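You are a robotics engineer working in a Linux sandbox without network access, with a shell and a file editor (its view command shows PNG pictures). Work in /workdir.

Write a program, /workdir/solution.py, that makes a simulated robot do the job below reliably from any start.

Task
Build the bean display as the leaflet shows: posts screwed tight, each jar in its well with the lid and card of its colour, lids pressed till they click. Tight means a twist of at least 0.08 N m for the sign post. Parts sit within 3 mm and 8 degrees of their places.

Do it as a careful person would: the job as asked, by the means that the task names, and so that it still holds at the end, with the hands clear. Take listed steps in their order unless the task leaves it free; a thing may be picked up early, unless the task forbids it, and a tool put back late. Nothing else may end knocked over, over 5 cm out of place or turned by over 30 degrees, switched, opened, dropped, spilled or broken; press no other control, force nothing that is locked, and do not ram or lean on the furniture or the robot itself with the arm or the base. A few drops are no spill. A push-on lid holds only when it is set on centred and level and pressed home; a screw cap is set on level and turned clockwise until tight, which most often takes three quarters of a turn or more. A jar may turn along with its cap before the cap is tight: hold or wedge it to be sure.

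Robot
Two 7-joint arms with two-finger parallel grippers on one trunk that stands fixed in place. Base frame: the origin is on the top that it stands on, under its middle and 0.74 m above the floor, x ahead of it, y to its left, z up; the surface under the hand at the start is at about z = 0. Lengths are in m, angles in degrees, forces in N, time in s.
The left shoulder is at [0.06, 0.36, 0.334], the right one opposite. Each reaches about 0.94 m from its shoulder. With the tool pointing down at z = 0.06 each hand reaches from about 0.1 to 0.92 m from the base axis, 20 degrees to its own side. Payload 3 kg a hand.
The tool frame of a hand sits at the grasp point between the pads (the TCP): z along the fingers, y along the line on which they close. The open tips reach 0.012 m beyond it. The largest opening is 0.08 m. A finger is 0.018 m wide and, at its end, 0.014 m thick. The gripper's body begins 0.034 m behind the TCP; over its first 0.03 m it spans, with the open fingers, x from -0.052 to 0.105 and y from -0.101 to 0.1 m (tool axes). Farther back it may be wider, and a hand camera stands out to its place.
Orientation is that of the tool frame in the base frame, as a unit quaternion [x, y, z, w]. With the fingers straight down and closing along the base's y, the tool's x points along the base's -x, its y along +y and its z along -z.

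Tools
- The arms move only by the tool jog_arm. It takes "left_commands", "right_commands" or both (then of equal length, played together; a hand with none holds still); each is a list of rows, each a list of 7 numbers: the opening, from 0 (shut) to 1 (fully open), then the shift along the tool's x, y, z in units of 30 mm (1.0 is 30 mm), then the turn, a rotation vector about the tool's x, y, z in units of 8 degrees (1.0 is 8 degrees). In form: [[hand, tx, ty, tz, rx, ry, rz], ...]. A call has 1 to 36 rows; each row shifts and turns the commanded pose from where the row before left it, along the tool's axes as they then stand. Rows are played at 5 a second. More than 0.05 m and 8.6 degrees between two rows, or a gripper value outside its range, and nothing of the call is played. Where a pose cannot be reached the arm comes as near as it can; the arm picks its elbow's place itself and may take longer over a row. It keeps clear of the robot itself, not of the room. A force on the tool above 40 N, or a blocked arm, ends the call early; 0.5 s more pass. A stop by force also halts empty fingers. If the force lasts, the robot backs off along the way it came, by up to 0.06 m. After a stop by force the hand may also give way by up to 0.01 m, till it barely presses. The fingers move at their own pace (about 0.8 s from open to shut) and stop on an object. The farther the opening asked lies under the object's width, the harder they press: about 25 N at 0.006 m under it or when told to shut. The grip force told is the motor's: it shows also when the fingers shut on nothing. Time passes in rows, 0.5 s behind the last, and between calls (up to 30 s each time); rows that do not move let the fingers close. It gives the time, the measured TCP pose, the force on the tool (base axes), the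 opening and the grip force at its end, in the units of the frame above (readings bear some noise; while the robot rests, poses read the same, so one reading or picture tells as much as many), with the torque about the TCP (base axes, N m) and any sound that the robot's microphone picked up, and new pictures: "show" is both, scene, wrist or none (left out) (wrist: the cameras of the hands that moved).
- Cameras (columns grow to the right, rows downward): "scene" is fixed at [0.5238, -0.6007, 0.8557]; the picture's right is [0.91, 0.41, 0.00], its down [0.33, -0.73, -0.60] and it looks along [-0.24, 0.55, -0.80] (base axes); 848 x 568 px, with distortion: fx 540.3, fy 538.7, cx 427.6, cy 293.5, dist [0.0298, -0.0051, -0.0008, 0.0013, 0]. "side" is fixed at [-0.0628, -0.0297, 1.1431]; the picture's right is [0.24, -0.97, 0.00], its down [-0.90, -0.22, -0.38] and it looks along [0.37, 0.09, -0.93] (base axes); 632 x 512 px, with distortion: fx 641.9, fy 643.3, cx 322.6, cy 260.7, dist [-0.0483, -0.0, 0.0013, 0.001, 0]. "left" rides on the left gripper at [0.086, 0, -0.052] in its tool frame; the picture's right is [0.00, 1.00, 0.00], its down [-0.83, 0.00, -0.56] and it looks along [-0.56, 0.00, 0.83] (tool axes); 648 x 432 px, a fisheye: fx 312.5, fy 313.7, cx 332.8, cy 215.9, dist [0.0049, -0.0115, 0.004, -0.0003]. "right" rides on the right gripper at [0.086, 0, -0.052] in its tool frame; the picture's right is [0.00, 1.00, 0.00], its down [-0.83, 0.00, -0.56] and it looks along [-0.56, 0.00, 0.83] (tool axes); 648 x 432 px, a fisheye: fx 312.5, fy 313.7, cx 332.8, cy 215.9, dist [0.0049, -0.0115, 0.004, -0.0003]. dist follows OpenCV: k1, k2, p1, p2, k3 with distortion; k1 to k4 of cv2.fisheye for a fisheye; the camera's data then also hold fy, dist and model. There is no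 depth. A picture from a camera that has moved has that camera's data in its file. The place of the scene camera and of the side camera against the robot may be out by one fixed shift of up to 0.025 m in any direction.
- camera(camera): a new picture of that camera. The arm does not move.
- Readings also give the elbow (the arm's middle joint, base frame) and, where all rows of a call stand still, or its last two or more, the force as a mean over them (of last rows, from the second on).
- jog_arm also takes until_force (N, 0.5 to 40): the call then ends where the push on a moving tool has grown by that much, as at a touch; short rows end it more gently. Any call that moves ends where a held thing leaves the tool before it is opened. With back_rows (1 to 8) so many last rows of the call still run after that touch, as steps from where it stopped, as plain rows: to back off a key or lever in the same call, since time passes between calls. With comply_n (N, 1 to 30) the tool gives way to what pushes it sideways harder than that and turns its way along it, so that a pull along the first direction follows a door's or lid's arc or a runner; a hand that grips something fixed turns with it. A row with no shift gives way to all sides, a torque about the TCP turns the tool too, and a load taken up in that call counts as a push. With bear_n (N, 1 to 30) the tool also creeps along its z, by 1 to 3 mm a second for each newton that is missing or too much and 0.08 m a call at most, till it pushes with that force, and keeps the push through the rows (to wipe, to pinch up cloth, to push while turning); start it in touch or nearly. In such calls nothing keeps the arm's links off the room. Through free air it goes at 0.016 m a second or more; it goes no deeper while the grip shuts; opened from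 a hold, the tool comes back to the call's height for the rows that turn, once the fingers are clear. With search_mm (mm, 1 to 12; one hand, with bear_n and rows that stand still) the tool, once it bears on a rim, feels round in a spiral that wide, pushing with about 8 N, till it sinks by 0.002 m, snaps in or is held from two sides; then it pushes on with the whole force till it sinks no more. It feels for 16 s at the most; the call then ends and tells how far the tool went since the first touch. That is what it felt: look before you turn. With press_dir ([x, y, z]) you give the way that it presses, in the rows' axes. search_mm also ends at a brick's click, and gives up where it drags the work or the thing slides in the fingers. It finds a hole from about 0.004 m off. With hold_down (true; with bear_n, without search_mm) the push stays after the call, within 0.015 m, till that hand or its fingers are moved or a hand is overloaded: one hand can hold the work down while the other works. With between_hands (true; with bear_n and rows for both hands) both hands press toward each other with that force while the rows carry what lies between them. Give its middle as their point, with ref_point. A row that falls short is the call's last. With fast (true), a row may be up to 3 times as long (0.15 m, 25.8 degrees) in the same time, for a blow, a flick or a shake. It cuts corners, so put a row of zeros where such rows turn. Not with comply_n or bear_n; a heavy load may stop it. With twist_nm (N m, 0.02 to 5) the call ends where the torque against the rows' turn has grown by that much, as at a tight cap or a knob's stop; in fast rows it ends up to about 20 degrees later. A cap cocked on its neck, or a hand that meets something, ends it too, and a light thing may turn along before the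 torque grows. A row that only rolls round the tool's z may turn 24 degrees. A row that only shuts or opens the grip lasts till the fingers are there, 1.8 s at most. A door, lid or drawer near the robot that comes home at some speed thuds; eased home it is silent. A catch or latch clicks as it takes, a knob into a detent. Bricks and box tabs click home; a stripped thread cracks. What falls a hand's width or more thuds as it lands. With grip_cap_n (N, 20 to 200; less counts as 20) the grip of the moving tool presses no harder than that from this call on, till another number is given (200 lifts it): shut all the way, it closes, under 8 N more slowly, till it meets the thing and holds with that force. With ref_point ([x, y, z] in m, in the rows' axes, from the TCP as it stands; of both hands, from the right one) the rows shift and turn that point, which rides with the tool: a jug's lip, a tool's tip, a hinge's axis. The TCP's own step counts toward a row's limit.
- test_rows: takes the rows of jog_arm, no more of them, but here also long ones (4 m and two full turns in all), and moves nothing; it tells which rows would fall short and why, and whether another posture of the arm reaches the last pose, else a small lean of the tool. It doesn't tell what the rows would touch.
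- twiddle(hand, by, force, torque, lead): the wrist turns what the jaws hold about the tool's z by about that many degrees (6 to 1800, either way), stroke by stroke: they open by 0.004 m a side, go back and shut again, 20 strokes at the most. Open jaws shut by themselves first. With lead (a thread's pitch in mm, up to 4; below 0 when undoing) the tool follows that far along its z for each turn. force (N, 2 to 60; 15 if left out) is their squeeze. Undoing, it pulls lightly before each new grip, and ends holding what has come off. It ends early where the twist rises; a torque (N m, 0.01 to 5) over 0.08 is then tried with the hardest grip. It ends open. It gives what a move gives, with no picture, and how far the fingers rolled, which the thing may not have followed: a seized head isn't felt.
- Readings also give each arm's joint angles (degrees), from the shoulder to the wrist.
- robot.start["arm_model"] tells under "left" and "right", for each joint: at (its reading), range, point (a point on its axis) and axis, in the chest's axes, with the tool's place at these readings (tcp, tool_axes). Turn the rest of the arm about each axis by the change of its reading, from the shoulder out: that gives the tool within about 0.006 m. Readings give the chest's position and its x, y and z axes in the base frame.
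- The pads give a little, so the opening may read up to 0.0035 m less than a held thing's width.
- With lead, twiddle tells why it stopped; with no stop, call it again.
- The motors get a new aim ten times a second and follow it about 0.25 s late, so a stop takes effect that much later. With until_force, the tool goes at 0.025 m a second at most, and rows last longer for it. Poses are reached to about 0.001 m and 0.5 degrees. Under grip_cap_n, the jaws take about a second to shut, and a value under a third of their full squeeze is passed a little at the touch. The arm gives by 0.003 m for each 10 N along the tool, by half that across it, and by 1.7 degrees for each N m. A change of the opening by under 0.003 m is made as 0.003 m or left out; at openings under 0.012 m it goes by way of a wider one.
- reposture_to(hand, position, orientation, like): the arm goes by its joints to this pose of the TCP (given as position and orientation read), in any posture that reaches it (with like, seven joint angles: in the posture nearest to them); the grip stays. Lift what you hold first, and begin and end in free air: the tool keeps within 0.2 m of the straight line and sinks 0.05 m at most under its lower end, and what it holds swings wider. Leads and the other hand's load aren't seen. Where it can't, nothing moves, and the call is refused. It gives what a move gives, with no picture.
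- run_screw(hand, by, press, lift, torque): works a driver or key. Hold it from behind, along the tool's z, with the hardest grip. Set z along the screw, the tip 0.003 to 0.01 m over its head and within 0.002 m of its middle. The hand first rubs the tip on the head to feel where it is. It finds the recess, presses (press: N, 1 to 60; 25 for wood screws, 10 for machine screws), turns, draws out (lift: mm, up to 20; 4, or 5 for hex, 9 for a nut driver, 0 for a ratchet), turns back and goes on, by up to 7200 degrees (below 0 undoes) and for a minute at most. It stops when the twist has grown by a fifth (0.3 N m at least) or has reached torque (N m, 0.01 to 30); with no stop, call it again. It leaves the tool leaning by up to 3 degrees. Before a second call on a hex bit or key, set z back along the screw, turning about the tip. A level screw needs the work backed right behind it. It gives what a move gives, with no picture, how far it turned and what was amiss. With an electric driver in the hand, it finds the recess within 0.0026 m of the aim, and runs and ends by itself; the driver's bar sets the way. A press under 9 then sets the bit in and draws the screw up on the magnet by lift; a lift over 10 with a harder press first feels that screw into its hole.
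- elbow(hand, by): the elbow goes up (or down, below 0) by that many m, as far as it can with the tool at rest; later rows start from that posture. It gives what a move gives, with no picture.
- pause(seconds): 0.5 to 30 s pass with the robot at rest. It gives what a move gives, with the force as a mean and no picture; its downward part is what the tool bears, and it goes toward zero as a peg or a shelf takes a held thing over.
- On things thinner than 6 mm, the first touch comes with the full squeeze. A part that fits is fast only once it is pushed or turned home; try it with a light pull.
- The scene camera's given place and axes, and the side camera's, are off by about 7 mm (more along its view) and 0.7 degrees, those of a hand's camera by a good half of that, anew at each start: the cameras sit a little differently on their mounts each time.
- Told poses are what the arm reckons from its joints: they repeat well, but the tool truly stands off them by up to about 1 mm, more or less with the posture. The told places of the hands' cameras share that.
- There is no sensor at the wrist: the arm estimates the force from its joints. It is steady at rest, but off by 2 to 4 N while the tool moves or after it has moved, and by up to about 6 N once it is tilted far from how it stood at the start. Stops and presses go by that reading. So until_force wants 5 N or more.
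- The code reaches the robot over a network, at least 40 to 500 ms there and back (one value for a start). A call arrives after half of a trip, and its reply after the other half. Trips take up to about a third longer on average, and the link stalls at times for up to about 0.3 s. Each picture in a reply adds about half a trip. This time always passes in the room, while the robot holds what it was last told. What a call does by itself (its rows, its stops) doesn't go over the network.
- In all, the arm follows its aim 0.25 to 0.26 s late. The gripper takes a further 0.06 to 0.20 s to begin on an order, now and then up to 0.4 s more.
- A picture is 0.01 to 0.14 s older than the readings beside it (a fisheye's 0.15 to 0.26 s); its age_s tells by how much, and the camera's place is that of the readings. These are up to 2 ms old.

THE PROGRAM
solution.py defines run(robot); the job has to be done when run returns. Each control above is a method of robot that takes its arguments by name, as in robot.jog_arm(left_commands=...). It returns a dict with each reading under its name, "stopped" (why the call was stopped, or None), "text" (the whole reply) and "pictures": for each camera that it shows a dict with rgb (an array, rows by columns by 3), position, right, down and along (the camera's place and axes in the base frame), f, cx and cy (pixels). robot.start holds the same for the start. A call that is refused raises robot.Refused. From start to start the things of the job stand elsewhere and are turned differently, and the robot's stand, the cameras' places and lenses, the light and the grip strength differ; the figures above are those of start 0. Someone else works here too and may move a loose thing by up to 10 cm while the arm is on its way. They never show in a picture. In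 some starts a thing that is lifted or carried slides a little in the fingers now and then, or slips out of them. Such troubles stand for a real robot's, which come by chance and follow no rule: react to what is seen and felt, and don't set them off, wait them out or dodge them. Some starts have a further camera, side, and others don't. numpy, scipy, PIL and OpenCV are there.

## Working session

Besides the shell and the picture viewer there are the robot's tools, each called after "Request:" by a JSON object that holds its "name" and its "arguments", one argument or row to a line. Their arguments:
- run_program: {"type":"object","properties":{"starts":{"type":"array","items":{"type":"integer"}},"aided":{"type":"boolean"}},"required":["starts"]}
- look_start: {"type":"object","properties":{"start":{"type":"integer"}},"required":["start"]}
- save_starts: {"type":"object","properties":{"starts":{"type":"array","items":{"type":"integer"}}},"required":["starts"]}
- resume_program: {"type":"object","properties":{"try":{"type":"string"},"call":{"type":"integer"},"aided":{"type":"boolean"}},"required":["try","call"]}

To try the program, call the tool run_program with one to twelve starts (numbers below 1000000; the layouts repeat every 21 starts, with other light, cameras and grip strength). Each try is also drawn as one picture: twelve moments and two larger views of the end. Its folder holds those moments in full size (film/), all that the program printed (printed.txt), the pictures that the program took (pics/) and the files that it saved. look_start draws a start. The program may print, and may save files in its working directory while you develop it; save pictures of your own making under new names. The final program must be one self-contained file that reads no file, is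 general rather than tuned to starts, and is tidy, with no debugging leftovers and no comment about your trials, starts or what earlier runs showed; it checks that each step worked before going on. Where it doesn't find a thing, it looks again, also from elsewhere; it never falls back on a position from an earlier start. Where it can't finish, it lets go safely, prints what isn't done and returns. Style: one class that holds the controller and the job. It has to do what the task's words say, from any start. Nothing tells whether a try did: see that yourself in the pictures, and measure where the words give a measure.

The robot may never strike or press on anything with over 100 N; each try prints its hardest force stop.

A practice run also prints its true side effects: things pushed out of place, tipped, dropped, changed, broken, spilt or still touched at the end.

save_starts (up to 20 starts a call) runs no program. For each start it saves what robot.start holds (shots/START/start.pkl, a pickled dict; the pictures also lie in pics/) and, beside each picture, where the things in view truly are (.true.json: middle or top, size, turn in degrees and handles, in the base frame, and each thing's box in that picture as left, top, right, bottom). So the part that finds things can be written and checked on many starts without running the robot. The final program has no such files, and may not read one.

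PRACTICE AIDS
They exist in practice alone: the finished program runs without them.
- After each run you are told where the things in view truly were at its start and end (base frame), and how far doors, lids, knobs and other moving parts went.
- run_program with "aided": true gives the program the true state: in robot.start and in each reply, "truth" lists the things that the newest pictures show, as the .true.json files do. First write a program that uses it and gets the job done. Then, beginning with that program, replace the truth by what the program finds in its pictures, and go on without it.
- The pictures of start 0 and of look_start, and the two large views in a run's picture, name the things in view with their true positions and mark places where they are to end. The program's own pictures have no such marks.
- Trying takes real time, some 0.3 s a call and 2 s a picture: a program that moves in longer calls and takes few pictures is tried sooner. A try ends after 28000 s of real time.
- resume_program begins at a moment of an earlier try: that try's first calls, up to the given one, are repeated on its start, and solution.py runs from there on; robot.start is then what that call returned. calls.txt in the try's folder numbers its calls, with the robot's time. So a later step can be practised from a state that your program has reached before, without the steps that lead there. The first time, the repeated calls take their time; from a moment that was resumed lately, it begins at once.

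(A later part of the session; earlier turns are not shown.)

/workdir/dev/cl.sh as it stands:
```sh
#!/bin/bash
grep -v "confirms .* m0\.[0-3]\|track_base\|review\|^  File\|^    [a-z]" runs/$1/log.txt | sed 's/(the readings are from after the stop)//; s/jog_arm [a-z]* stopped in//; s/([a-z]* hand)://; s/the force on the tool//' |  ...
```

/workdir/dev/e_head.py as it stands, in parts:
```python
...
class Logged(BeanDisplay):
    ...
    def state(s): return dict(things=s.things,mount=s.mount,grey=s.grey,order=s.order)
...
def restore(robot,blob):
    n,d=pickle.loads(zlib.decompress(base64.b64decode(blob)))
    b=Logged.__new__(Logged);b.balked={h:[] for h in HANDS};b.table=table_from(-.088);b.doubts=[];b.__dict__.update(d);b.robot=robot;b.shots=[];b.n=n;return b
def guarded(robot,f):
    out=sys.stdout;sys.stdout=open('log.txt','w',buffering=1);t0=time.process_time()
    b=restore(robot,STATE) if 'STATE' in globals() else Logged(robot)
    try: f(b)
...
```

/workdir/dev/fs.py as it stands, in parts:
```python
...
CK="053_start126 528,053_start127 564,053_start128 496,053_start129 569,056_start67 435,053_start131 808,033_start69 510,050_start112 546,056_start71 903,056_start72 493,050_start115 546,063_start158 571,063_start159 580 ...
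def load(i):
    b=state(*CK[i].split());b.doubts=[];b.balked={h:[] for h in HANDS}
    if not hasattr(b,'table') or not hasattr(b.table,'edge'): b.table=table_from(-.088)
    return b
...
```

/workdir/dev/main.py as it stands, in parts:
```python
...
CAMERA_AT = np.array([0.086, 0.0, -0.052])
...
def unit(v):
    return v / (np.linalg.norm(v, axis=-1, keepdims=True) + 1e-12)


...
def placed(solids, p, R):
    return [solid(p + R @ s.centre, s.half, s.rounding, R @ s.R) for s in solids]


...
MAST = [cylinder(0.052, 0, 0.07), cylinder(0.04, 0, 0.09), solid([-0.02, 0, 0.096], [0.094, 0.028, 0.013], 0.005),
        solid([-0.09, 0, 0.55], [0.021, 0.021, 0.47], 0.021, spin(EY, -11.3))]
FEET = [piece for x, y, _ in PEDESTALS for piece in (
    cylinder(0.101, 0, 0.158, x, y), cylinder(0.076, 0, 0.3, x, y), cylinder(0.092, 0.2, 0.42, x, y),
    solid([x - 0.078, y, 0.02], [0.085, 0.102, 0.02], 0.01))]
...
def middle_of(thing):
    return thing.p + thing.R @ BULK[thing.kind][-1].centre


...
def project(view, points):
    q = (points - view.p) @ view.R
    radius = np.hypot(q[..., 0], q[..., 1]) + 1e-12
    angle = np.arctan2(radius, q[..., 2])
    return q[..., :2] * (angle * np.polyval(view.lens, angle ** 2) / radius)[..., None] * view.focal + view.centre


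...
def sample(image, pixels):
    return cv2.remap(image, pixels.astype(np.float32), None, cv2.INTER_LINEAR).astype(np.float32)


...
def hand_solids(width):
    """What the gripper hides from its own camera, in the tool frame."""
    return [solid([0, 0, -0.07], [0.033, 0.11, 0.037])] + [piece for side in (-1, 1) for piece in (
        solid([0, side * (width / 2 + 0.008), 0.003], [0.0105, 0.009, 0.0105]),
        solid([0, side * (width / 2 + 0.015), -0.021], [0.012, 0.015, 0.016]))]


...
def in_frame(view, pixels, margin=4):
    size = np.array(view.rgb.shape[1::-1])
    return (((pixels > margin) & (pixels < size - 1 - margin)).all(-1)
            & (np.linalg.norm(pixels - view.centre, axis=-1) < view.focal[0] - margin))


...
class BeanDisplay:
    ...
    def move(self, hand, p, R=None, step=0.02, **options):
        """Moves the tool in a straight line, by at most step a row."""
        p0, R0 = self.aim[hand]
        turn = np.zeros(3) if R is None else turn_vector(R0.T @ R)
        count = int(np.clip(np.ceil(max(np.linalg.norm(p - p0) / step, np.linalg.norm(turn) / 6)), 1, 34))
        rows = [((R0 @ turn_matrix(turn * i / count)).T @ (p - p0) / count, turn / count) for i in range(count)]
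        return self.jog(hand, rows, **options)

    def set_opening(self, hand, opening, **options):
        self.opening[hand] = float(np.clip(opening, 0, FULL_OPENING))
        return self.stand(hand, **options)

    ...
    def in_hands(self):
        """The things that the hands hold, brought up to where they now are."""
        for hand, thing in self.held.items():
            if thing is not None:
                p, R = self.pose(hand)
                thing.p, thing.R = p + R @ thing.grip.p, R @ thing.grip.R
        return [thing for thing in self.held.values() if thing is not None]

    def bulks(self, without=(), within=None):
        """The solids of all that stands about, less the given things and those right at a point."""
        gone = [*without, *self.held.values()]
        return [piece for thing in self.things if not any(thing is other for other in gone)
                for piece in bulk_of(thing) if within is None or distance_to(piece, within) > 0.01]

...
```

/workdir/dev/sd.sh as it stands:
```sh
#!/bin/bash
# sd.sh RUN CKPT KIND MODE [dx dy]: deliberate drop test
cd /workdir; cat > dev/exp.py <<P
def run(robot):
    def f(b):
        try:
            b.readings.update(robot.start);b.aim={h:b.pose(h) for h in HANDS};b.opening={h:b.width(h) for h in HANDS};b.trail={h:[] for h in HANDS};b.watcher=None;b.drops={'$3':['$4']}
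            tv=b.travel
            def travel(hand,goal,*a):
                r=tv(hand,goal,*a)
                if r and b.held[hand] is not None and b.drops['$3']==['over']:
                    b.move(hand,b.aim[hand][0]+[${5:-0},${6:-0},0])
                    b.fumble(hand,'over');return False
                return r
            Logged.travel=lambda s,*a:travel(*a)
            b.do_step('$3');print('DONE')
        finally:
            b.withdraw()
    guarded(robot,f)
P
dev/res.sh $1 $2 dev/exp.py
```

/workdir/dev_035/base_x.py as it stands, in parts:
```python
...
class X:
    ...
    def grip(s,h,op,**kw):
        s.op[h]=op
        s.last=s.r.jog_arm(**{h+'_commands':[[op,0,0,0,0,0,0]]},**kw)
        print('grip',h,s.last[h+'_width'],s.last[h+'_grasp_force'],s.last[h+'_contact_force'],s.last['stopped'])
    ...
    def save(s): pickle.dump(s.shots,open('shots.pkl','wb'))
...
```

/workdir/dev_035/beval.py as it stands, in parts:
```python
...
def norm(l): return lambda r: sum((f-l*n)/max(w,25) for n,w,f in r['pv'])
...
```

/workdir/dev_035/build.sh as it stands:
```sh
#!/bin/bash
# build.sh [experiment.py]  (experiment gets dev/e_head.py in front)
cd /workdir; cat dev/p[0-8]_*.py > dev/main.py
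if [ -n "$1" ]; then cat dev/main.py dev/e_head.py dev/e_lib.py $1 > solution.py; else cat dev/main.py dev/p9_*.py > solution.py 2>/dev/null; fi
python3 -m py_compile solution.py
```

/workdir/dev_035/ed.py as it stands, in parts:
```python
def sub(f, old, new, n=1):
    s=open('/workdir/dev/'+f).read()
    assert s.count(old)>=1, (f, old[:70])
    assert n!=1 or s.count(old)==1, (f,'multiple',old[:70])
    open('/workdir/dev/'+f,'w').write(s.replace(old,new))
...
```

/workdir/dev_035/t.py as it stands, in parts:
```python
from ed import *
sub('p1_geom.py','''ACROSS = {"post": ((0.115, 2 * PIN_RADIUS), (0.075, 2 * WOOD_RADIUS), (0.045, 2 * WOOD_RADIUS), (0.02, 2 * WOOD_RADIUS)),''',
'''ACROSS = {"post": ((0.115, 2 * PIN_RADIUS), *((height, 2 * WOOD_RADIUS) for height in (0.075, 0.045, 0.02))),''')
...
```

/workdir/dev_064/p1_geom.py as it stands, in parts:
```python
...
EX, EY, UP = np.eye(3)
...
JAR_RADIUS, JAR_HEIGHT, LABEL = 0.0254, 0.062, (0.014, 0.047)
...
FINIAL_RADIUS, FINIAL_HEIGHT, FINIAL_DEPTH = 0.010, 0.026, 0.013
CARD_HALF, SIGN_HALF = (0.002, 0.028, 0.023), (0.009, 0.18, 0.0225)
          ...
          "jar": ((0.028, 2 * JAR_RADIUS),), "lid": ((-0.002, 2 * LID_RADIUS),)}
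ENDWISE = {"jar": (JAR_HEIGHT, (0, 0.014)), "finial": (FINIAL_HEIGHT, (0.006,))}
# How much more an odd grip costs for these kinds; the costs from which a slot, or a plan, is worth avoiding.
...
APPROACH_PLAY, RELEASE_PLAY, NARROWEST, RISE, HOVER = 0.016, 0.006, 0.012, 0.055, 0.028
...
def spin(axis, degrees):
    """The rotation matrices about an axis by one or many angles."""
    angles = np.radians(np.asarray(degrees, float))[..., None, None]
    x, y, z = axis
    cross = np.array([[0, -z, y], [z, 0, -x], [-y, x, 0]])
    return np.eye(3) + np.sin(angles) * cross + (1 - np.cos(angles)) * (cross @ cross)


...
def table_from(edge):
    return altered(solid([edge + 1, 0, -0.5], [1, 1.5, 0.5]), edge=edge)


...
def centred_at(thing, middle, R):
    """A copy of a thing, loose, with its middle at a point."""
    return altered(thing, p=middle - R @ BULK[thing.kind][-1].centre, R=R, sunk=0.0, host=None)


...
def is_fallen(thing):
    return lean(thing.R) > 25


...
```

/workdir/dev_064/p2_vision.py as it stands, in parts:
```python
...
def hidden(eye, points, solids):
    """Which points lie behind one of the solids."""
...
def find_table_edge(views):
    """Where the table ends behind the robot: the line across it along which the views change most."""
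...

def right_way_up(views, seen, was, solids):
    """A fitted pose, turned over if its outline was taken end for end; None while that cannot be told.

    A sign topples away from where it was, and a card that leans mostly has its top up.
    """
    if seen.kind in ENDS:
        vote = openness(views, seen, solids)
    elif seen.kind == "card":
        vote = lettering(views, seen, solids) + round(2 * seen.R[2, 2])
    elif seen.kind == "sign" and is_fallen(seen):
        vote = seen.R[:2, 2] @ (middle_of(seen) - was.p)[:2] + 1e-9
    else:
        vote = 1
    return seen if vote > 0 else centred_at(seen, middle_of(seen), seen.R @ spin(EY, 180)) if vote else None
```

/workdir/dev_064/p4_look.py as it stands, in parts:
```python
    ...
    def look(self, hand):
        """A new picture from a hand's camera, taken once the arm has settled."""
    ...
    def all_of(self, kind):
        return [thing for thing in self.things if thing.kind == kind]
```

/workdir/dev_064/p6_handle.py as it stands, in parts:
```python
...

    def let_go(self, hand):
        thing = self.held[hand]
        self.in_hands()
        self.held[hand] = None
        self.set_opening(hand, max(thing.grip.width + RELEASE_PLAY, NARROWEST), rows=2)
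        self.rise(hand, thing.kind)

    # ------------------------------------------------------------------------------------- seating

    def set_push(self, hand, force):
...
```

```bash
cd /workdir && ls runs/064_start159/pics | tail -12; cat dev/montage.py | head -20; sed -n 1,75p dev/p2_vision.py; sed -n 95,172p dev/p4_look.py
```

```text
632_right.json
632_right.png
637_right.json
637_right.png
640_left.json
640_left.png
654_right.json
654_right.png
657_right.json
657_right.png
662_left.json
662_left.png
import pickle,cv2,numpy as np,sys
def load(s): return pickle.load(open(f'/workdir/shots/{s}/start.pkl','rb'))
if __name__=='__main__':
    cam=sys.argv[1]; ss=[int(a) for a in sys.argv[3:]]
    ims=[]
    for s in ss:
        d=load(s)
        if cam not in d['pictures']: continue
        im=d['pictures'][cam]['rgb'][...,::-1].copy()
        im=cv2.resize(im,(660,440))
        cv2.putText(im,str(s),(5,25),0,0.8,(0,0,255),2)
        ims.append(im)
    while len(ims)%3: ims.append(np.zeros_like(ims[0]))
    cv2.imwrite(sys.argv[2],np.vstack([np.hstack(ims[i:i+3]) for i in range(0,len(ims),3)]))


# ---------------------------------------------------------------------------------------- outlines
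# An outline has a row for each sample of an edge: its point, the way out of its face, that face's
# normal and the next face's. The edge shows where only the first of the two faces is seen.

def edge(paint, point, outward, own, other):
    return paint, np.hstack(np.broadcast_arrays(*np.atleast_2d(point, outward, own, other)))


def round_edges(profile, count=36, x=0.0, y=0.0):
    """The edges of a turned shape; each of its corners (radius, height) names the paint from there on."""
    corners = np.array([corner[:2] for corner in profile])
    paints = [corner[2] for corner in profile]
    along = unit(np.diff(corners, axis=0))
    normals = along[:, ::-1] * [1, -1]
    angles, half_step, axis = np.arange(count) * 360 / count, 180 / count, np.array([x, y, 0])

    def ring(v, turn=0.0):
        return spin(UP, angles + turn) @ [v[0], 0, v[1]]

    edges = []
    for i, paint in enumerate(paints[:-1]):
        for corner, j, sign in ((i, i - 1, -1), (i + 1, i + 1, 1)):
            if paint and corners[corner, 0] > 0:
                other = normals[j] if 0 <= j < len(normals) and paints[j] == paint else -normals[i]
                edges.append(edge(paint, axis + ring(corners[corner]), ring(sign * along[i]),
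                                  ring(normals[i]), ring(other)))
        samples = int(np.ceil(abs(corners[i + 1, 1] - corners[i, 1]) / 0.004)) if paint else 0
        for share in (np.arange(samples) + 0.5) / max(samples, 1):
            point = axis + ring(corners[i] + share * (corners[i + 1] - corners[i]))
            edges += [edge(paint, point, ring([1, 0], sign * 90), ring(normals[i], -sign * half_step),
                           ring(normals[i], sign * half_step)) for sign in (-1, 1)]
    return edges


def rim_points(half, way, spacing):
    """Points along the side of a rectangle that lies in the given direction."""
    along = half * (1 - np.abs(way))
    count = int(np.clip(2 * np.linalg.norm(along) / spacing, 3, 30))
    return half * way + along * (1.7 * (np.arange(count)[:, None] + 0.5) / count - 0.85)


def box_edges(paint, half, spacing=0.005):
    half, ways = np.array(half), np.vstack([np.eye(3), -np.eye(3)])
    return [edge(paint, half * (UP + own) + rim_points(half * (1 - np.abs(own)), way, spacing), way, own, way)
            for own in ways for way in ways if own @ way == 0]


def hollow_edges(x, y, z, radius, count, deep=True):
    """The rim of a hole; of a shallow one only the part behind which its shaded wall is seen."""
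    radial = spin(UP, np.arange(count) * 360 / count) @ EX
    return [edge("shade", [x, y, z] + radius * radial, -radial, UP, -UP if deep else radial + 0.12 * UP)]


def base_edges():
    edges = box_edges("wood", [*BASE_HALF, BASE_TOP / 2], 0.01)
    for way in (EX, EY, -EX, -EY):
        edges.append(edge("shade", BASE_TOP * UP + rim_points(np.r_[BASE_HALF, 0], way, 0.01),
                          way, UP, 0.1 * UP - way))
        edges += [edge("shade", [SLOT_X, y, BASE_TOP] + rim_points(np.r_[SLOT_HALF, 0], way, 0.008), -way, UP, -UP)
                  for y in STATIONS]
    for y in STATIONS:
        edges += hollow_edges(WELL_X, y, BASE_TOP, WELL_RADIUS, 36, deep=False)
    return edges + [rim for y in (HOLE_Y, -HOLE_Y) for rim in hollow_edges(HOLE_X, y, BASE_TOP, HOLE_RADIUS, 10)]


def outline_of(edges):
    rows = np.vstack([rows for _, rows in edges])
    point, outward, own, other = np.split(rows, 4, axis=1)
    return Record(point=point, tangent=unit(np.cross(own, outward)), own=own, other=other,
                  paint=np.concatenate([[paint] * len(rows) for paint, rows in edges]))


DOME = [(FINIAL_RADIUS * np.cos(a), FINIAL_HEIGHT + FINIAL_RADIUS * (np.sin(a) - 1), "brass")

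    def find_base(self):
        for hand, x, y in (("right", 0.26, -0.02), ("left", 0.26, 0.1), ("right", 0.36, -0.2), ("left", 0.38, 0.0)):
            view = self.look_down(hand, x, y, 0.42, 34)
            seen = view and self.sight_base(view, find_bar([view], "base", "wood", BASE_HALF, BASE_TOP))
            if seen:
                self.base = part("base", seen.p * [1, 1, 0], spin(UP, heading(seen.R)))
                self.things.append(self.base)
                return view
        raise RuntimeError("the base was not found")

    def survey_side(self, hand, views):
        """Adds views of the base from all round and of one side of the table; calibrates the camera on them."""
        side, middle = SIDE[hand], self.base.p[1]
        for _ in range(5):
            view = self.look_at(hand, self.base.p + BASE_TOP * UP, 0.3, [v for v in views if v.hand == hand])
            views += [view] if view else []
        for place in ((0.18, side * 0.14, 0.34, 34), (0.42, middle + side * 0.08, 0.40, 10),
                      (0.44, middle + side * 0.33, 0.38, 25), (0.26, middle + side * 0.48, 0.36, 34)):
            view = self.look_down(hand, *place)
            views += [view] if view else []
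        own = [view for view in views if view.hand == hand]
        sightings = [(view, seen) for view in own if (seen := self.sight_base(view, self.base))]
        if len(sightings) < 3:
            raise RuntimeError(f"the {hand} camera could not be calibrated on the base")
        self.mount[hand], p, R = solve_mount(*zip(*sightings))
        for view in own:
            mounted(view, self.mount[hand])
        return p, R

    def identify(self, views, wanted, found):
        """Adds the wanted parts that the views show to those found, and returns those still wanted."""
        missing = []
        for kind, colour, count in wanted:
            places = [thing for thing in search(views, kind, colour, bulk_of(self.base))
                      if certainty(thing) > (0.7 if kind == "disc" else 0.45)]
            if len(places) < count:
                missing.append((kind, colour, count))
            else:
                found += places[:count]
        return missing

    def sweep(self):
        """Closer views of the table, spot by spot."""
        for x, y in ((0.47, -0.1), (0.1, 0.15), (0.1, -0.15), (0.35, -0.33), (0.35, 0.33), (0.5, 0.25),
                     (0.15, 0.42), (0.15, -0.42), (0.5, -0.4), (0.5, 0.45)):
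            target = np.array([x, self.base.p[1] + y, 0.03])
            views = [self.look_at(hand, target, 0.34, pitches=(5, 17)) for hand in HANDS]
            yield [view for view in views if view]

    def survey(self):
        """Finds the base, calibrates both cameras, finds all the parts and reads the leaflet."""
        for hand in HANDS:
            p = self.aim[hand][0]
            self.move(hand, np.array([min(p[0], 0.5), p[1], max(p[2], 0.33)]), step=0.04)
        views = [self.find_base()]
        poses = [self.survey_side(hand, views) for hand in reversed(HANDS)]
        self.base.p = np.mean([p for p, _ in poses], 0)
        self.base.R = spin(UP, np.mean([heading(R) for _, R in poses]))
        found, further = [], self.sweep()
        missing = self.identify(views, WANTED, found)
        while missing and (more := next(further, None)) is not None:
            views += more
            missing = self.identify(views, missing, found)
        if missing:
            raise RuntimeError("not found: " + ", ".join(f"{colour or 'a'} {kind}" for kind, colour, _ in missing))
        self.things += [thing for thing in found if thing.kind != "disc"]
        self.read_leaflet([thing for thing in found if thing.kind == "disc"])
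        posts, cards = self.all_of("post"), self.all_of("card")
        for kind, contents, lengthwise in (("holder", posts, posts[0].p - posts[1].p),
                                           ("rack", cards, sum(card.R[:, 1] for card in cards))):
            self.things.append(part(kind, *midway(contents, lengthwise)))
            for thing in contents:
                thing.host = self.things[-1]
                self.berths.append(altered(thing))
        self.table = table_from(find_table_edge(views))
        self.doubts = []
```

```bash
cd /workdir/dev && cat > faces.py <<'P'
from fs import *
import json,glob
def view(b,f):
    j=json.load(open(f));h=f.split('_')[-1][:-5]
    j['rgb']=cv2.imread(f[:-4]+'png')[...,::-1]
    b.stand=lambda *a,**k:{'pictures':{h:j}}
    v=b.look(h);A=np.array([[0,1,0],[-.827,0,-.562],[-.562,0,.827]]).T
    R=v.told_R@A.T;v.solids=placed(hand_solids(.04),v.told_p-R@CAMERA_AT,R)+FEET+MAST
    return v
def rect(v,t):
    f=unit(v.p-middle_of(t))@t.R[:,0];s=np.sign(f)
    g=np.moveaxis(np.mgrid[:1,-.18:.18:.001,.0225:-.0225:-.001],0,-1)[0]*[1,s,1]+[s*.009,0,0]
    P=middle_of(t)+g@t.R.T
    return np.swapaxes(sample(v.rgb,project(v,P)),0,1),abs(f),in_frame(v,project(v,P)).mean()
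if __name__=='__main__':
  rows=[]
  for i in range(21):
    b=load(i);t=b.all_of('sign')[0];run=CK[i].split()[0]
    fs=sorted(f for f in glob.glob(f'/workdir/runs/{run}/pics/0[0-6]*_*.json') if f.endswith(('left.json','right.json')) and '/000_' not in f)
    R=sorted([(r[1]/np.linalg.norm(v.p-t.p)**2*(r[2]>.9),k,r[0]) for k,v in enumerate(view(b,f) for f in fs) for r in [rect(v,t)]])[::-1][:3]
    if R: rows.append(np.hstack([r[2] for r in R]))
    print(i,len(fs),[round(r[0],1) for r in R])
  cv2.imwrite('out/faces.png',np.vstack(rows)[...,::-1])
P
python3 faces.py; sed -n 1,60p p4_look.py
```

```text
0 18 [np.float64(4.7), np.float64(4.6), np.float64(3.9)]
1 16 [np.float64(4.7), np.float64(3.2), np.float64(3.2)]
2 18 [np.float64(4.6), np.float64(4.1), np.float64(3.7)]
3 15 [np.float64(4.2), np.float64(3.1), np.float64(3.0)]
4 17 [np.float64(4.0), np.float64(3.5), np.float64(3.2)]
5 18 [np.float64(4.2), np.float64(4.1), np.float64(3.3)]
6 18 [np.float64(4.4), np.float64(4.3), np.float64(3.4)]
7 17 [np.float64(4.1), np.float64(3.8), np.float64(3.8)]
8 19 [np.float64(4.9), np.float64(4.7), np.float64(4.4)]
9 19 [np.float64(4.9), np.float64(4.4), np.float64(2.7)]
10 18 [np.float64(4.7), np.float64(4.4), np.float64(3.4)]
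11 18 [np.float64(5.0), np.float64(4.2), np.float64(3.3)]
12 17 [np.float64(3.9), np.float64(3.8), np.float64(3.8)]
13 19 [np.float64(4.6), np.float64(4.5), np.float64(4.3)]
14 17 [np.float64(5.3), np.float64(5.0), np.float64(3.5)]
15 18 [np.float64(4.6), np.float64(3.9), np.float64(3.6)]
16 17 [np.float64(4.3), np.float64(4.2), np.float64(3.6)]
17 19 [np.float64(4.8), np.float64(4.7), np.float64(4.6)]
18 18 [np.float64(4.8), np.float64(4.1), np.float64(3.6)]
19 19 [np.float64(4.9), np.float64(4.8), np.float64(4.0)]
20 19 [np.float64(5.0), np.float64(4.8), np.float64(4.2)]

    # ------------------------------------------------------------------------------------- looking

    def look(self, hand):
        """A new picture from a hand's camera, taken once the arm has settled."""
        picture = self.stand(hand, 2, show="wrist")["pictures"][hand]
        rgb = np.array(picture["rgb"], np.uint8)
        tints = rgb[20:280:4, 80:-80:4].reshape(-1, 3).astype(np.float32) + 1
        grey = self.grey.setdefault(hand, np.median(tints / tints[:, 1:2], 0))
        axes = np.array([picture["right"], picture["down"], picture["along"]]).T
        view = Record(hand=hand, rgb=rgb, grey=grey, maps=paint_maps(rgb / grey), told_p=np.array(picture["position"]),
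                      told_R=Rotation.from_matrix(axes).as_matrix(), lens=np.r_[picture["dist"][::-1], 1],
                      focal=np.array([picture["f"], picture["fy"]]), centre=np.array([picture["cx"], picture["cy"]]),
                      solids=placed(hand_solids(self.width(hand)), *self.pose(hand))
                      + self.robot_solids(hand) + self.arm_solids(hand, 3))
        return mounted(view, self.mount[hand])

    def arm_solids(self, hand, last):
        """An arm's links, up to some last one, as they stand in the way of a camera."""
        arm = self.arms[hand]
        return [solid(centre, [0.85 * radius] * 3, 0.85 * radius) for centre, radius, link
                in zip(link_balls(arm, self.joints(hand)[None])[0], arm.balls[:, 3], arm.link) if link <= last]

    def robot_solids(self, hand):
        """The rest of the robot, as it stands in the way of a hand's camera."""
        mate = self.mate(hand)
        return (FEET + MAST + self.arm_solids(mate, 6)
                + placed(hand_solids(self.width(mate)) + HAND_FITTINGS, *self.pose(mate)))

    def look_from(self, hand, eyes, R, penalty=0.0, other=False):
        """The view from the best of some camera places, or None. The other arm stays if it is to count."""
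        beside = other is not False
        q, cost = self.postures_for(hand, eyes - R @ CAMERA_AT, R, self.solids(), other)
        penalty = penalty + np.linalg.norm(q - self.joints(hand), axis=1) / 250
        cost = np.where(cost < 1.6 + beside, cost + penalty, np.inf)
        order = np.argsort(cost)[:np.isfinite(cost).sum()]
        clear = (q[i] for i in order if self.posture_gap(hand, q[i:i + 1], other)[0] > 0.015)
        for posture in itertools.islice(clear, 4):
            if self.travel(hand, posture, beside):
                return self.look(hand)
        return None

    def look_at(self, hand, target, distance, unlike=(), pitches=(0, 17, 34), axis=UP):
        """A view of a point, roughly along an axis, with the camera turned otherwise than in some views; or None."""
        R = np.array([pointing_down(yaw, pitch) for yaw in range(0, 360, 30) for pitch in pitches])
        along = R @ CAMERA_ALONG
        eyes = target - distance * along
        unfit = hidden(target, eyes, FEET + MAST + self.bulks(within=target)) | (np.abs(along @ axis) < 0.6)
        penalty = np.where(unfit, np.inf, 0.0)
        for view in unlike:
            penalty += 3 * np.exp(-((along - view.R[:, 2]) ** 2).sum(1) / 0.15
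                                  - ((R[:, :, 1] - view.R[:, 0]) ** 2).sum(1) / 1.5)
        return self.look_from(hand, eyes, R, penalty)

    def look_down(self, hand, x, y, z, pitch):
        return self.look_from(hand, np.array([[x, y, z]]), pointing_down(0, pitch)[None])

    def watch(self, hand, things):
        """A view by the other hand's camera of what is under a hand, across that hand's own view; or None."""
        mate = self.mate(hand)[ WARN:0@22.291] global loadsave.cpp:1063 imwrite_ Unsupported depth image for selected encoder is fallbacked to CV_8U.
```

View /workdir/dev/out/faces.png

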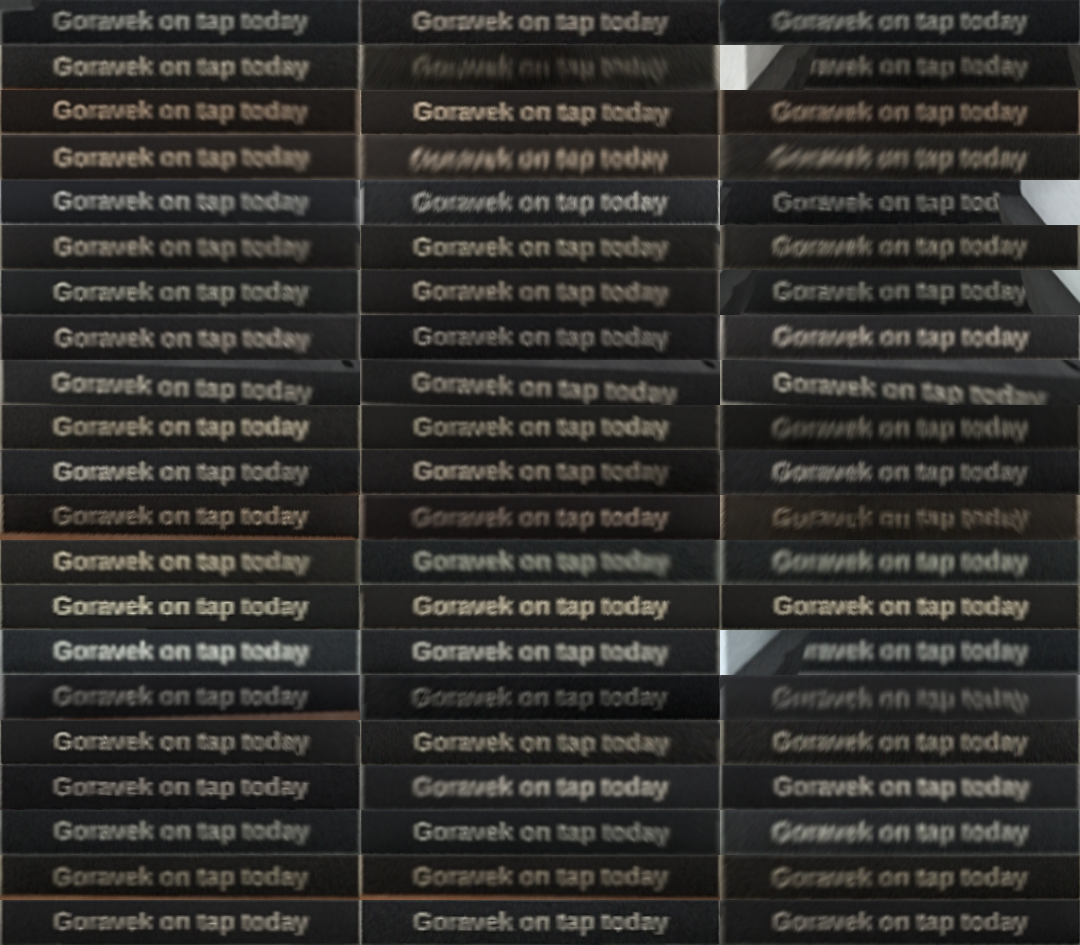

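```bash
cd /workdir/dev && grep -n "^def hidden" -A14 p2_vision.py; grep -n "^def sample" -A6 p2_vision.py; grep -n "^def in_frame" -A6 p2_vision.py; python3 - <<'P'
from ed import *
sub('p1_geom.py','''ENDWISE = {"jar": (JAR_HEIGHT, (0, 0.014)), "finial": (FINIAL_HEIGHT, (0.006,))}''',
'''ENDWISE = {"jar": (JAR_HEIGHT, (0, 0.014)), "sign": (2 * SIGN_HALF[2], (0.006, 0.009)),
           "finial": (FINIAL_HEIGHT, (0.006,))}''')
sub('p2_vision.py','''def right_way_up(views, seen, was, solids):''','''def print_on(views, sign, solids):
    """A picture of a sign's face, which has its top where the sign's pose has it."""
    face = np.moveaxis(np.mgrid[:1, -0.16:0.16:161j, -0.018:0.018:19j], 0, -1)[0] + SIGN_HALF[0] * EX
    total, weights = 0.0, 1e-6
    for view in views:
        toward = (view.p - middle_of(sign)) @ sign.R
        points = middle_of(sign) + face @ (sign.R @ spin(UP, 180 * (toward[0] < 0))).T
        pixels = project(view, points)
        seen = in_frame(view, pixels)
        seen[seen] = ~hidden(view.p, points[seen], view.solids + solids)
        weight = seen * (toward[0] / (toward @ toward)) ** 4
        total, weights = total + weight * sample(view.rgb, pixels).sum(2), weights + weight
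    return np.float32(total / weights)


def right_way_up(views, seen, was, solids):''')
sub('p2_vision.py','''    A sign topples away from where it was, and a card that leans mostly has its top up.
''','''    A card or a sign that does not lie flat mostly has its top up.
''')
sub('p2_vision.py','''    elif seen.kind == "sign" and is_fallen(seen):
        vote = seen.R[:2, 2] @ (middle_of(seen) - was.p)[:2] + 1e-9
''','''    elif seen.kind == "sign":
        face = print_on(views, seen, solids)
        upright, inverted = (cv2.matchTemplate(picture, was.face[5:-5, 2:-2], cv2.TM_CCOEFF_NORMED).max()
                             for picture in (face, np.flip(face)))
        vote = upright - inverted + 0.2 * seen.R[2, 2]
''')
sub('p4_look.py','''        self.table = table_from(find_table_edge(views))
''','''        for sign in self.all_of("sign"):
            sign.face = print_on(views, sign, self.bulks([sign]))
        self.table = table_from(find_table_edge(views))
''')
sub('p6_handle.py','''    def let_go(self, hand):
        thing = self.held[hand]
        self.in_hands()
        self.held[hand] = None
        self.set_opening(hand, max(thing.grip.width + RELEASE_PLAY, NARROWEST), rows=2)
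''','''    def let_go(self, hand):
        """Opens the fingers and goes up, after drawing them out if one of them is under the thing."""
        thing, (p, R) = self.held[hand], self.aim[hand]
        self.in_hands()
        self.held[hand] = None
        self.set_opening(hand, max(thing.grip.width + RELEASE_PLAY, NARROWEST), rows=2)
        if abs(R[2, 1]) > 0.7:
            self.move(hand, p - 0.022 * R[:, 2], step=0.004)
''')
P
cd ..; dev/build.sh dev/e_all.py; cd dev; cat > f2.py <<'P'
from faces import *
F=[]
for i in range(21):
    b=load(i);t=b.all_of('sign')[0];run=CK[i].split()[0]
    import os
    if os.path.exists(f'/workdir/runs/{run}/ck_survey.pkl'): b=state(run,'survey');t=b.all_of('sign')[0]
    fs=sorted(f for f in glob.glob(f'/workdir/runs/{run}/pics/0[0-6]*_*.json') if f.endswith(('left.json','right.json')) and '/000_' not in f)
    F.append(print_on([view(b,f) for f in fs],t,b.bulks([t])))
np.save('out/face.npy',F[12])
b=load(12);t=b.all_of('sign')[0]
t=centred_at(t,np.array([.384,-.121,.009]),spin(UP,9)@spin(EY,90))
V=[view(b,f'/workdir/runs/064_start159/pics/{n}.json') for n in('654_right','657_right','662_left')]
f=print_on(V,t,b.bulks(b.all_of('sign')))
m=lambda a,b:[round(float(cv2.matchTemplate(p,b[5:-5,2:-2],cv2.TM_CCOEFF_NORMED).max()),2) for p in(a,np.flip(a))]
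print([m(f,g) for g in F]);print([m(g,F[12]) for g in F])
ims=[cv2.resize(255*g.T[::-1]/g.max(),None,fx=2,fy=2) for g in F+[f,f,f]]
cv2.imwrite('out/faces.png',np.vstack([np.hstack(ims[i:i+3]) for i in range(0,24,3)]).astype(np.uint8))
P
python3 f2.py
```

```text
139:def hidden(eye, points, solids):
140-    """Which points lie behind one of the solids."""
141-    if not solids:
142-        return np.zeros(len(points), bool)
143-    bodies = stacked(solids)
144-    half, rounding = bodies.half, bodies.rounding
145-    origin, ray = (eye - bodies.centre) @ bodies.R, (points - eye) @ bodies.R + 1e-9
146-    ends = (np.array([-half, half]) - origin) / ray
147-    enter, leave = ends.min(0).max(-1), ends.max(0).min(-1)
148-    square = (ray[..., :2] ** 2).sum(-1)
149-    nearest = -(origin * ray)[..., :2].sum(-1) / square
150-    reach = np.hypot(half[..., 0] - rounding, half[..., 1] - rounding) + rounding
151-    inside = (reach ** 2 - ((origin + nearest[..., None] * ray)[..., :2] ** 2).sum(-1)) / square
152-    chord = np.sqrt(np.maximum(inside, 0))
153-    enter, leave = np.maximum(enter, nearest - chord), np.minimum(leave, nearest + chord)
120:def sample(image, pixels):
121-    return cv2.remap(image, pixels.astype(np.float32), None, cv2.INTER_LINEAR).astype(np.float32)
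122-
123-
124-def ramp(value, low, high):
125-    return np.clip((value - low) / (high - low), 0, 1)
126-
169:def in_frame(view, pixels, margin=4):
170-    size = np.array(view.rgb.shape[1::-1])
171-    return (((pixels > margin) & (pixels < size - 1 - margin)).all(-1)
172-            & (np.linalg.norm(pixels - view.centre, axis=-1) < view.focal[0] - margin))
173-
174-
175-def showing(view, thing, solids):
[[0.69, 0.91], [0.69, 0.89], [0.7, 0.91], [0.7, 0.89], [0.68, 0.91], [0.59, 0.57], [0.68, 0.9], [0.69, 0.93], [0.69, 0.89], [0.66, 0.91], [0.69, 0.85], [0.65, 0.92], [0.71, 0.91], [0.68, 0.92], [0.71, 0.92], [0.68, 0.9], [0.67, 0.91], [0.67, 0.91], [0.69, 0.89], [0.66, 0.9], [0.65, 0.9]]
[[0.98, 0.74], [0.99, 0.74], [0.99, 0.73], [0.98, 0.77], [0.99, 0.75], [0.68, 0.64], [0.98, 0.73], [0.98, 0.76], [0.98, 0.73], [0.98, 0.74], [0.96, 0.72], [0.95, 0.7], [1.0, 0.76], [0.96, 0.72], [0.99, 0.76], [0.97, 0.72], [0.98, 0.74], [0.98, 0.75], [0.98, 0.74], [0.97, 0.72], [0.96, 0.72]]
```

View /workdir/dev/out/faces.png

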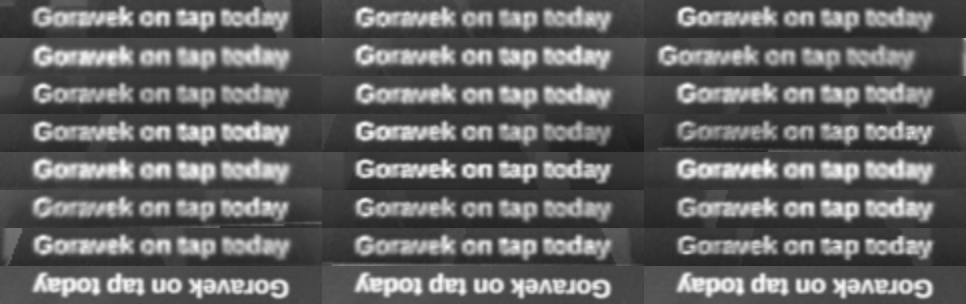

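```bash
cd /workdir/dev && python3 - <<'P'
from ed import *
sub('p2_vision.py','was.face[5:-5, 2:-2]','was.face[14:-14, 2:-2]')
import numpy as np,base64
f=np.load('out/face.npy');s=base64.b64encode((255*f/f.max()).astype(np.uint8).tobytes()).decode()
e=open('e_head.py').read()
e=e.replace("b.shots=[];b.n=n;return b","b.shots=[];b.n=n\n    for t in b.all_of('sign'):\n        if not hasattr(t,'face'): t.face=np.frombuffer(base64.b64decode(FACE64),np.uint8).reshape(161,19).astype(np.float32)\n    return b")
open('e_head.py','w').write(e)
open('e_lib.py','w').write(f'\nFACE64={s!r}\n')
P
cd ..; dev/sd.sh 063_start159 580 sign over 0.004 0.012
```

```text
resume at call 580
```

Request:
{"name": "resume_program", "arguments": {
  "try": "063_start159",
  "call": 580
}}

```text
start 159: the program ran to its end; ended at 1424 s after 31 calls; force stops 0; side effects: none; picture: runs/065_start159/film.png
truly, at the start (base frame, m): house blend jar middle [0.457, 0.09, 0.031], turned 124.0 degrees; house blend card middle [0.35, -0.543, 0.028], turned -63.0 degrees; highland coffee jar middle [0.456, -0.114, 0.031], turned 12.0 degrees; highland coffee card middle [0.314, -0.472, 0.028], turned -63.0 degrees; filter coffee jar middle [0.449, -0.031, 0.031], turned 24.0 degrees; filter coffee card middle [0.4, -0.518, 0.028], turned -63.0 degrees; valley coffee jar middle [0.142, 0.233, 0.031], turned 55.0 degrees; valley coffee card middle [0.364, -0.447, 0.028], turned -63.0 degrees; brass finial middle [0.078, 0.048, 0.013], turned 120.0 degrees; brass finial middle [0.119, -0.145, 0.013], turned -122.0 degrees; header sign middle [0.375, -0.192, 0.023], turned -90.0 degrees; jar lid middle [0.23, -0.498, 0.008], turned 72.0 degrees; jar lid middle [0.127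, -0.212, 0.008], turned 47.0 degrees; jar lid middle [0.222, -0.415, 0.008], turned -14.0 degrees; jar lid middle [0.445, -0.233, 0.008], turned -41.0 degrees; sign post middle [0.32, 0.148, 0.09], turned -105.0 degrees
truly, at the end (base frame, m): house blend jar middle [0.264, -0.026, 0.045], turned -129.0 degrees; house blend card middle [0.214, -0.029, 0.037], turned -88.0 degrees; highland coffee jar middle [0.267, -0.109, 0.045], turned 14.0 degrees; highland coffee card middle [0.217, -0.112, 0.037], turned 92.0 degrees; filter coffee jar middle [0.271, -0.195, 0.045], turned 26.0 degrees; filter coffee card middle [0.22, -0.196, 0.037], turned 92.0 degrees; valley coffee jar middle [0.275, -0.28, 0.045], turned 174.0 degrees; valley coffee card middle [0.224, -0.281, 0.037], turned 92.0 degrees; brass finial middle [0.078, 0.048, 0.013], turned 120.0 degrees; brass finial middle [0.119, -0.145, 0.013], turned -122.0 degrees; header sign middle [0.373, -0.135, 0.009], turned -93.0 degrees; jar lid middle [0.264, -0.026, 0.074], turned -95.0 degrees; jar lid middle [0.267, -0.109, 0.074], turned 63.0 degrees; jar lid middle [0.271, -0.195, 0.074], turned 63.0 degrees; jar lid middle [0.275, -0.28, 0.074], turned 142.0 degrees; sign post middle [0.304, 0.014, 0.1], turned -111.0 degrees
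RuntimeError: no way was found to seat each sign
5 pics; 611 calls; cpu 38 clock 1423.6 MB 162
```

```bash
cd /workdir && dev/cl.sh 065_start159
```

```text
-- ckpt 580 == sign [ 375.7 -192.     0. ] -> [ 309.8 -150.8  123. ] right pitch 0 grip [ 0.   0.  49.5] cost 4.9 t=1333 cpu=2
      #1 confirms sign m0.58 c1.70 d[-0.8 -0.2  0. ] r[ 0.    0.   -0.11]
   TEST DROP sign over [ 313.2 -137.7  284.7]
   [598] heard thud
   STOW
   RELOCATE sign
1371 s: looking for the sign
   FOUND [81.6  1.9  9. ] lean 90.0 0.11
   CARRY_OUT FAILED
Traceback (most recent call last):
RuntimeError: no way was found to seat each sign
```

```bash
cd /workdir/dev && sed -n 1,175p p7_job.py
```

```text
    # --------------------------------------------------------------------- a part that is hemmed in

    def ways_out(self, thing, solids):
        """The level directions in which a thing can be pushed, those that end in the most room first."""
        ways, balls = spin(UP, ROUND) @ EX, balls_of(thing.kind)
        centres = thing.p + balls[:, :3] @ thing.R.T
        gaps = [gap_to(solids, centres + length * ways[:, None], balls[:, 3], 0.001)
                for length in np.linspace(0, NUDGE, 6)]
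        rings = middle_of(thing) * [1, 1, 0] + 0.045 * UP + NUDGE * ways[:, None] + 0.07 * ways
        room = gap_to(solids, rings.reshape(-1, 1, 3), np.zeros(1), 0.08).reshape(len(ways), -1).mean(1)
        unbarred = (np.min(gaps, 0) >= gaps[0]) & ((rings[..., 0].min(1) > self.table.edge) | (ways[:, 0] > 0))
        return [ways[i] for i in np.argsort(-room) if unbarred[i]]

    def pushes(self, thing):
        """The spots behind a thing, each with a stance and a direction, from which the fingertips can push it out."""
        others, middle = self.solids([thing])[1:] + FEET[::4], middle_of(thing)
        for way in self.ways_out(thing, others):
            behind = middle - np.arange(0.03, 0.2, 0.002)[:, None] * way
            behind = behind[np.argmax(gap_to(bulk_of(thing), behind[:, None], np.zeros(1)) > 0.025)]
            spot = part("face", np.r_[behind[:2], max(middle[2] - 0.01, 0)])
            met = [body for share in (0.5, 1) for body in placed(others, -share * NUDGE * way, np.eye(3))]
            stances = [stance for hand in HANDS
                       for stance in self.stances(hand, spot, grips_for("face"), 0, self.solids() + met)]
            if stances:
                yield spot, min(stances, key=lambda stance: stance.cost + stance.grip.cost), way

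    def nudge(self, thing):
        """Pushes a part that no grip gets at toward open table; whether it moved."""
        start = middle_of(thing)
        for spot, stance, way in itertools.islice(self.pushes(thing), 4):
            hand = stance.hand
            self.set_opening(hand, 0)
            if self.travel(hand, stance.above) and self.descend(spot, stance):
                self.move(hand, self.aim[hand][0] + NUDGE * way, step=0.003, until_force=8)
                self.rise(hand, "face")
                self.relocate(thing)
            if np.linalg.norm(middle_of(thing) - start) > 0.003:
                return True
        return False

    # ------------------------------------------------------------------------ a card that lies flat

    def course_to_edge(self, start, turn, solids):
        """The shifts and turns, in small steps, that take a flat card over roomy table to the edge behind the robot.

        A long course ends short of the edge, for another look.
        """
        grid = np.moveaxis(np.mgrid[0:0.8:0.01, -0.55:0.4:0.01, :1], 0, -1)[:, :, 0]
        grid += [self.table.edge + 2 * CARD_HALF[2] - JUT - FACE, self.base.p[1], start[2]]
        room = gap_to(solids[1:] + FEET + NOOKS, grid.reshape(-1, 1, 3), np.zeros(1), 0.13).reshape(grid.shape[:2])
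        effort = 1 + (0.07 / np.maximum(room, 0.02)) ** 4
        ahead = np.where(grid[..., 0] == grid[0, 0, 0], effort, np.inf)
        for _ in range(200):
            ahead = np.minimum.reduce([ahead, *(minimum_filter(ahead, size) + length * effort
                                                for size, length in (((1, 3), 1), ((3, 1), 1), (3, 1.41)))])
        cells = np.moveaxis(np.indices(room.shape), 0, -1).reshape(-1, 2)
        way = [np.linalg.norm(grid - start, axis=-1).argmin()]
        while cells[way[-1], 0] > 0:
            way.append(np.where(np.abs(cells - cells[way[-1]]).max(1) == 1, ahead.ravel(), np.inf).argmin())
        way = way[1:] or way
        points, turning = grid.reshape(-1, 3)[way], int(abs(turn) / 8)
        spot = np.argmax(np.minimum(room.ravel()[way], 0.05 + points[:, 0] / 2))
        points = np.vstack([start, np.repeat(points, 1 + turning * (np.arange(len(way)) == spot), 0)])
        points = points[:-4] if len(points) > 14 else points
        return points - start, turn * np.clip((np.arange(len(points)) - spot) / (turning + 1), 0, 1)

    def headway(self, hand, q, p, R, solids, planning):
        """For each posture, through how many of its row of poses it gets clear and at ease, and at what cost."""
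        arm, balls = self.arms[hand], hand_balls(hand, HANDLING["face"].width)
        going, steps, cost = np.arange(len(q)), np.zeros(len(q), int), np.zeros(len(q))
        while len(going) and (step := steps.max()) < p.shape[1]:
            q, reached = solve_arm(arm, q, p[going, step], R[going, step], 4, ease=False)
            gap = np.minimum(self.hand_gap(balls, p[going, step], R[going, step], solids[1:]),
                             self.arm_gap(hand, q, solids, not planning))
            reached &= ((gap > 0.001 + 0.002 * planning) & (q[:, 3] < DRAG_ELBOW - 3 * planning)
                        & (strain(arm, q) < MOST_STRAIN - 0.3 * planning))
            going, q = going[reached], q[reached]
            steps[going] += 1
            cost[going] += strain(arm, q) + 2 * np.clip(1 - gap[reached] / 0.03, 0, 1)
        return steps, cost

    def stroke(self, face, shifts, turns, solids):
        """The stance from which the fingertips can follow a course farthest, with the tool's poses along it."""
        ways = list(itertools.product(grips_for("face", DRAG_PITCHES), ROUND))
        p, R = map(np.array, zip(*(tool_at(face, grip, turn + turns) for grip, turn in ways)))
        p, stances = p + shifts, []
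        for hand, arm in self.arms.items():
            for seeds in seed_postures(arm, hand, p[:, 0], R[:, 0]).swapaxes(0, 1):
                below = solve_arm(arm, seeds, p[:, 0], R[:, 0])[0]
                above, reached = solve_arm(arm, below, p[:, 0] + RISE * UP, R[:, 0], 12, ease=False)
                steps, cost = self.headway(hand, below, p, R, solids, planning=True)
                cost = cost / 8 - steps * (1 - self.distaste(hand, above) / 4)
                stances += [Record(hand=hand, grip=ways[i][0], turn=ways[i][1], above=above[i], cost=cost[i],
                                   p=p[i, 1:steps[i]], R=R[i, 1:steps[i]]) for i in np.flatnonzero(
                    reached & (steps > 1) & (self.arm_gap(hand, above, solids, False) > 0.01))]
        if not stances:
            raise RuntimeError("a card lies flat where it cannot be slid away")
        return min(stances, key=lambda stance: stance.cost + stance.grip.cost / 2)

    def rub(self, stance, face, solids):
        """Presses the fingertips on the face under them and follows a stroke, till they stick or sink off it."""
        hand, bare = stance.hand, self.pose(stance.hand)[0] - (face.p[2] + 0.001) * UP
        self.move(hand, bare - 0.002 * UP, step=0.0012, until_force=6)
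        floor = max(bare[2], self.pose(hand)[0][2] - 0.004)
        for first in range(0, len(stance.p), 4):
            p, R = stance.p[first:first + 4], stance.R[first:first + 4]
            self.set_push(hand, DRAG_FORCE)
            steps = self.headway(hand, self.joints(hand)[None], p[None], R[None], solids, planning=False)[0][0]
            end = np.r_[p[steps - 1, :2], self.pose(hand)[0][2]]
            stuck = not steps or end[2] < floor or self.move(hand, end, R[steps - 1], 0.003, until_force=12)["stopped"]
            if stuck:
                self.balked[hand].append(stance.above)
            if stuck or steps < len(p):
                break

    def shove(self, card):
        """Drags a fallen card by its face toward the table's edge, which it is to reach with its top ahead."""
        highest, solids = middle_of(card)[2] + np.abs(card.R[2]) @ CARD_HALF, self.solids([card])
        face = part("face", np.r_[(card.p + FACE * card.R[:, 2])[:2], highest])
        stance = self.stroke(face, *self.course_to_edge(face.p, 180 - bearing(card.R) % 360, solids), solids)
        hand, offset = stance.hand, face.p - card.p
        self.set_opening(hand, stance.grip.width)
        if not self.travel(hand, stance.above):
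            return self.balked[hand].append(stance.above)
        if self.confirms([self.look(hand)], card) and self.descend(altered(face, p=card.p + offset), stance):
            start, axes = self.pose(hand)
            self.rub(stance, face, solids)
            turned = spin(UP, heading(self.pose(hand)[1] @ axes.T))
            card.p, card.R = np.r_[self.pose(hand)[0][:2], start[2]] + turned @ (card.p - start), turned @ card.R
            self.set_push(hand, 0)
            self.rise(hand, "face")
        if is_propped(card) or not self.confirms([self.look(hand)], card) or card.match < 0.7:
            self.relocate(card)

    def salvage(self, card):
        """Slides a fallen card part way over the table's edge; returns a plan to take it by its faces, or None."""
        self.relocate(card)
        for _ in range(25):
            top = card.p + 2 * CARD_HALF[2] * card.R[:, 2]
            if abs(self.table.edge - JUT - top[0]) < 0.003 and card.R[0, 2] < -0.98:
                break
            self.shove(card)
        else:
            return None
        solids, site = self.solids([card]), next(site for site in self.open_sites("card") if site.colour == card.colour)
        grips = [grip for grip in grips_for("card", PITCHES[:4]) if not is_shallow(card, grip)]
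        plans = (self.plan(tipped_up(card), seat, solids, grips, SCOOP_PLAY)
                 for seat in [site, *self.spare_sites(card, site, solids)])
        return next(filter(None, plans), None)

    # ------------------------------------------------------------------------------------- the job

    def lay_out(self):
        """The sites of all the parts, in the leaflet's order."""
        def site(kind, colour, host, x, y, z):
            return altered(part(kind, self.base.p + self.base.R @ [x, y, z], self.base.R, colour),
                           host=host, thing=None, tight=False)

        stations, ends, floor = list(zip(self.order, STATIONS)), (HOLE_Y, -HOLE_Y), BASE_TOP - WELL_DEPTH
        posts = [site("post", None, self.base, HOLE_X, y, BASE_TOP) for y in ends]
        jars = [site("jar", colour, self.base, WELL_X, y, floor) for colour, y in stations]
        lids = [site("lid", jar.colour, jar, WELL_X, y, floor + JAR_HEIGHT - LID_DEPTH)
                for jar, y in zip(jars, STATIONS)]
        cards = [site("card", colour, self.base, SLOT_X, y, BASE_TOP - SLOT_DEPTH) for colour, y in stations]
        finials = [site("finial", None, post, HOLE_X, y, BASE_TOP + WOOD + PIN - FINIAL_DEPTH)
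                   for post, y in zip(posts, ends)]
        self.sites = [*posts, *jars, *lids, *cards, site("sign", None, self.base, HOLE_X, 0, BASE_TOP + WOOD), *finials]

    def open_sites(self, kind):
        return [site for site in self.sites if site.kind == kind and site.thing is None]

    def parts_for(self, site):
        """The parts that may go to a site: of its colour, not yet built in, and with no other in the way."""
        return [thing for thing in self.all_of(site.kind) if thing.colour == site.colour
```

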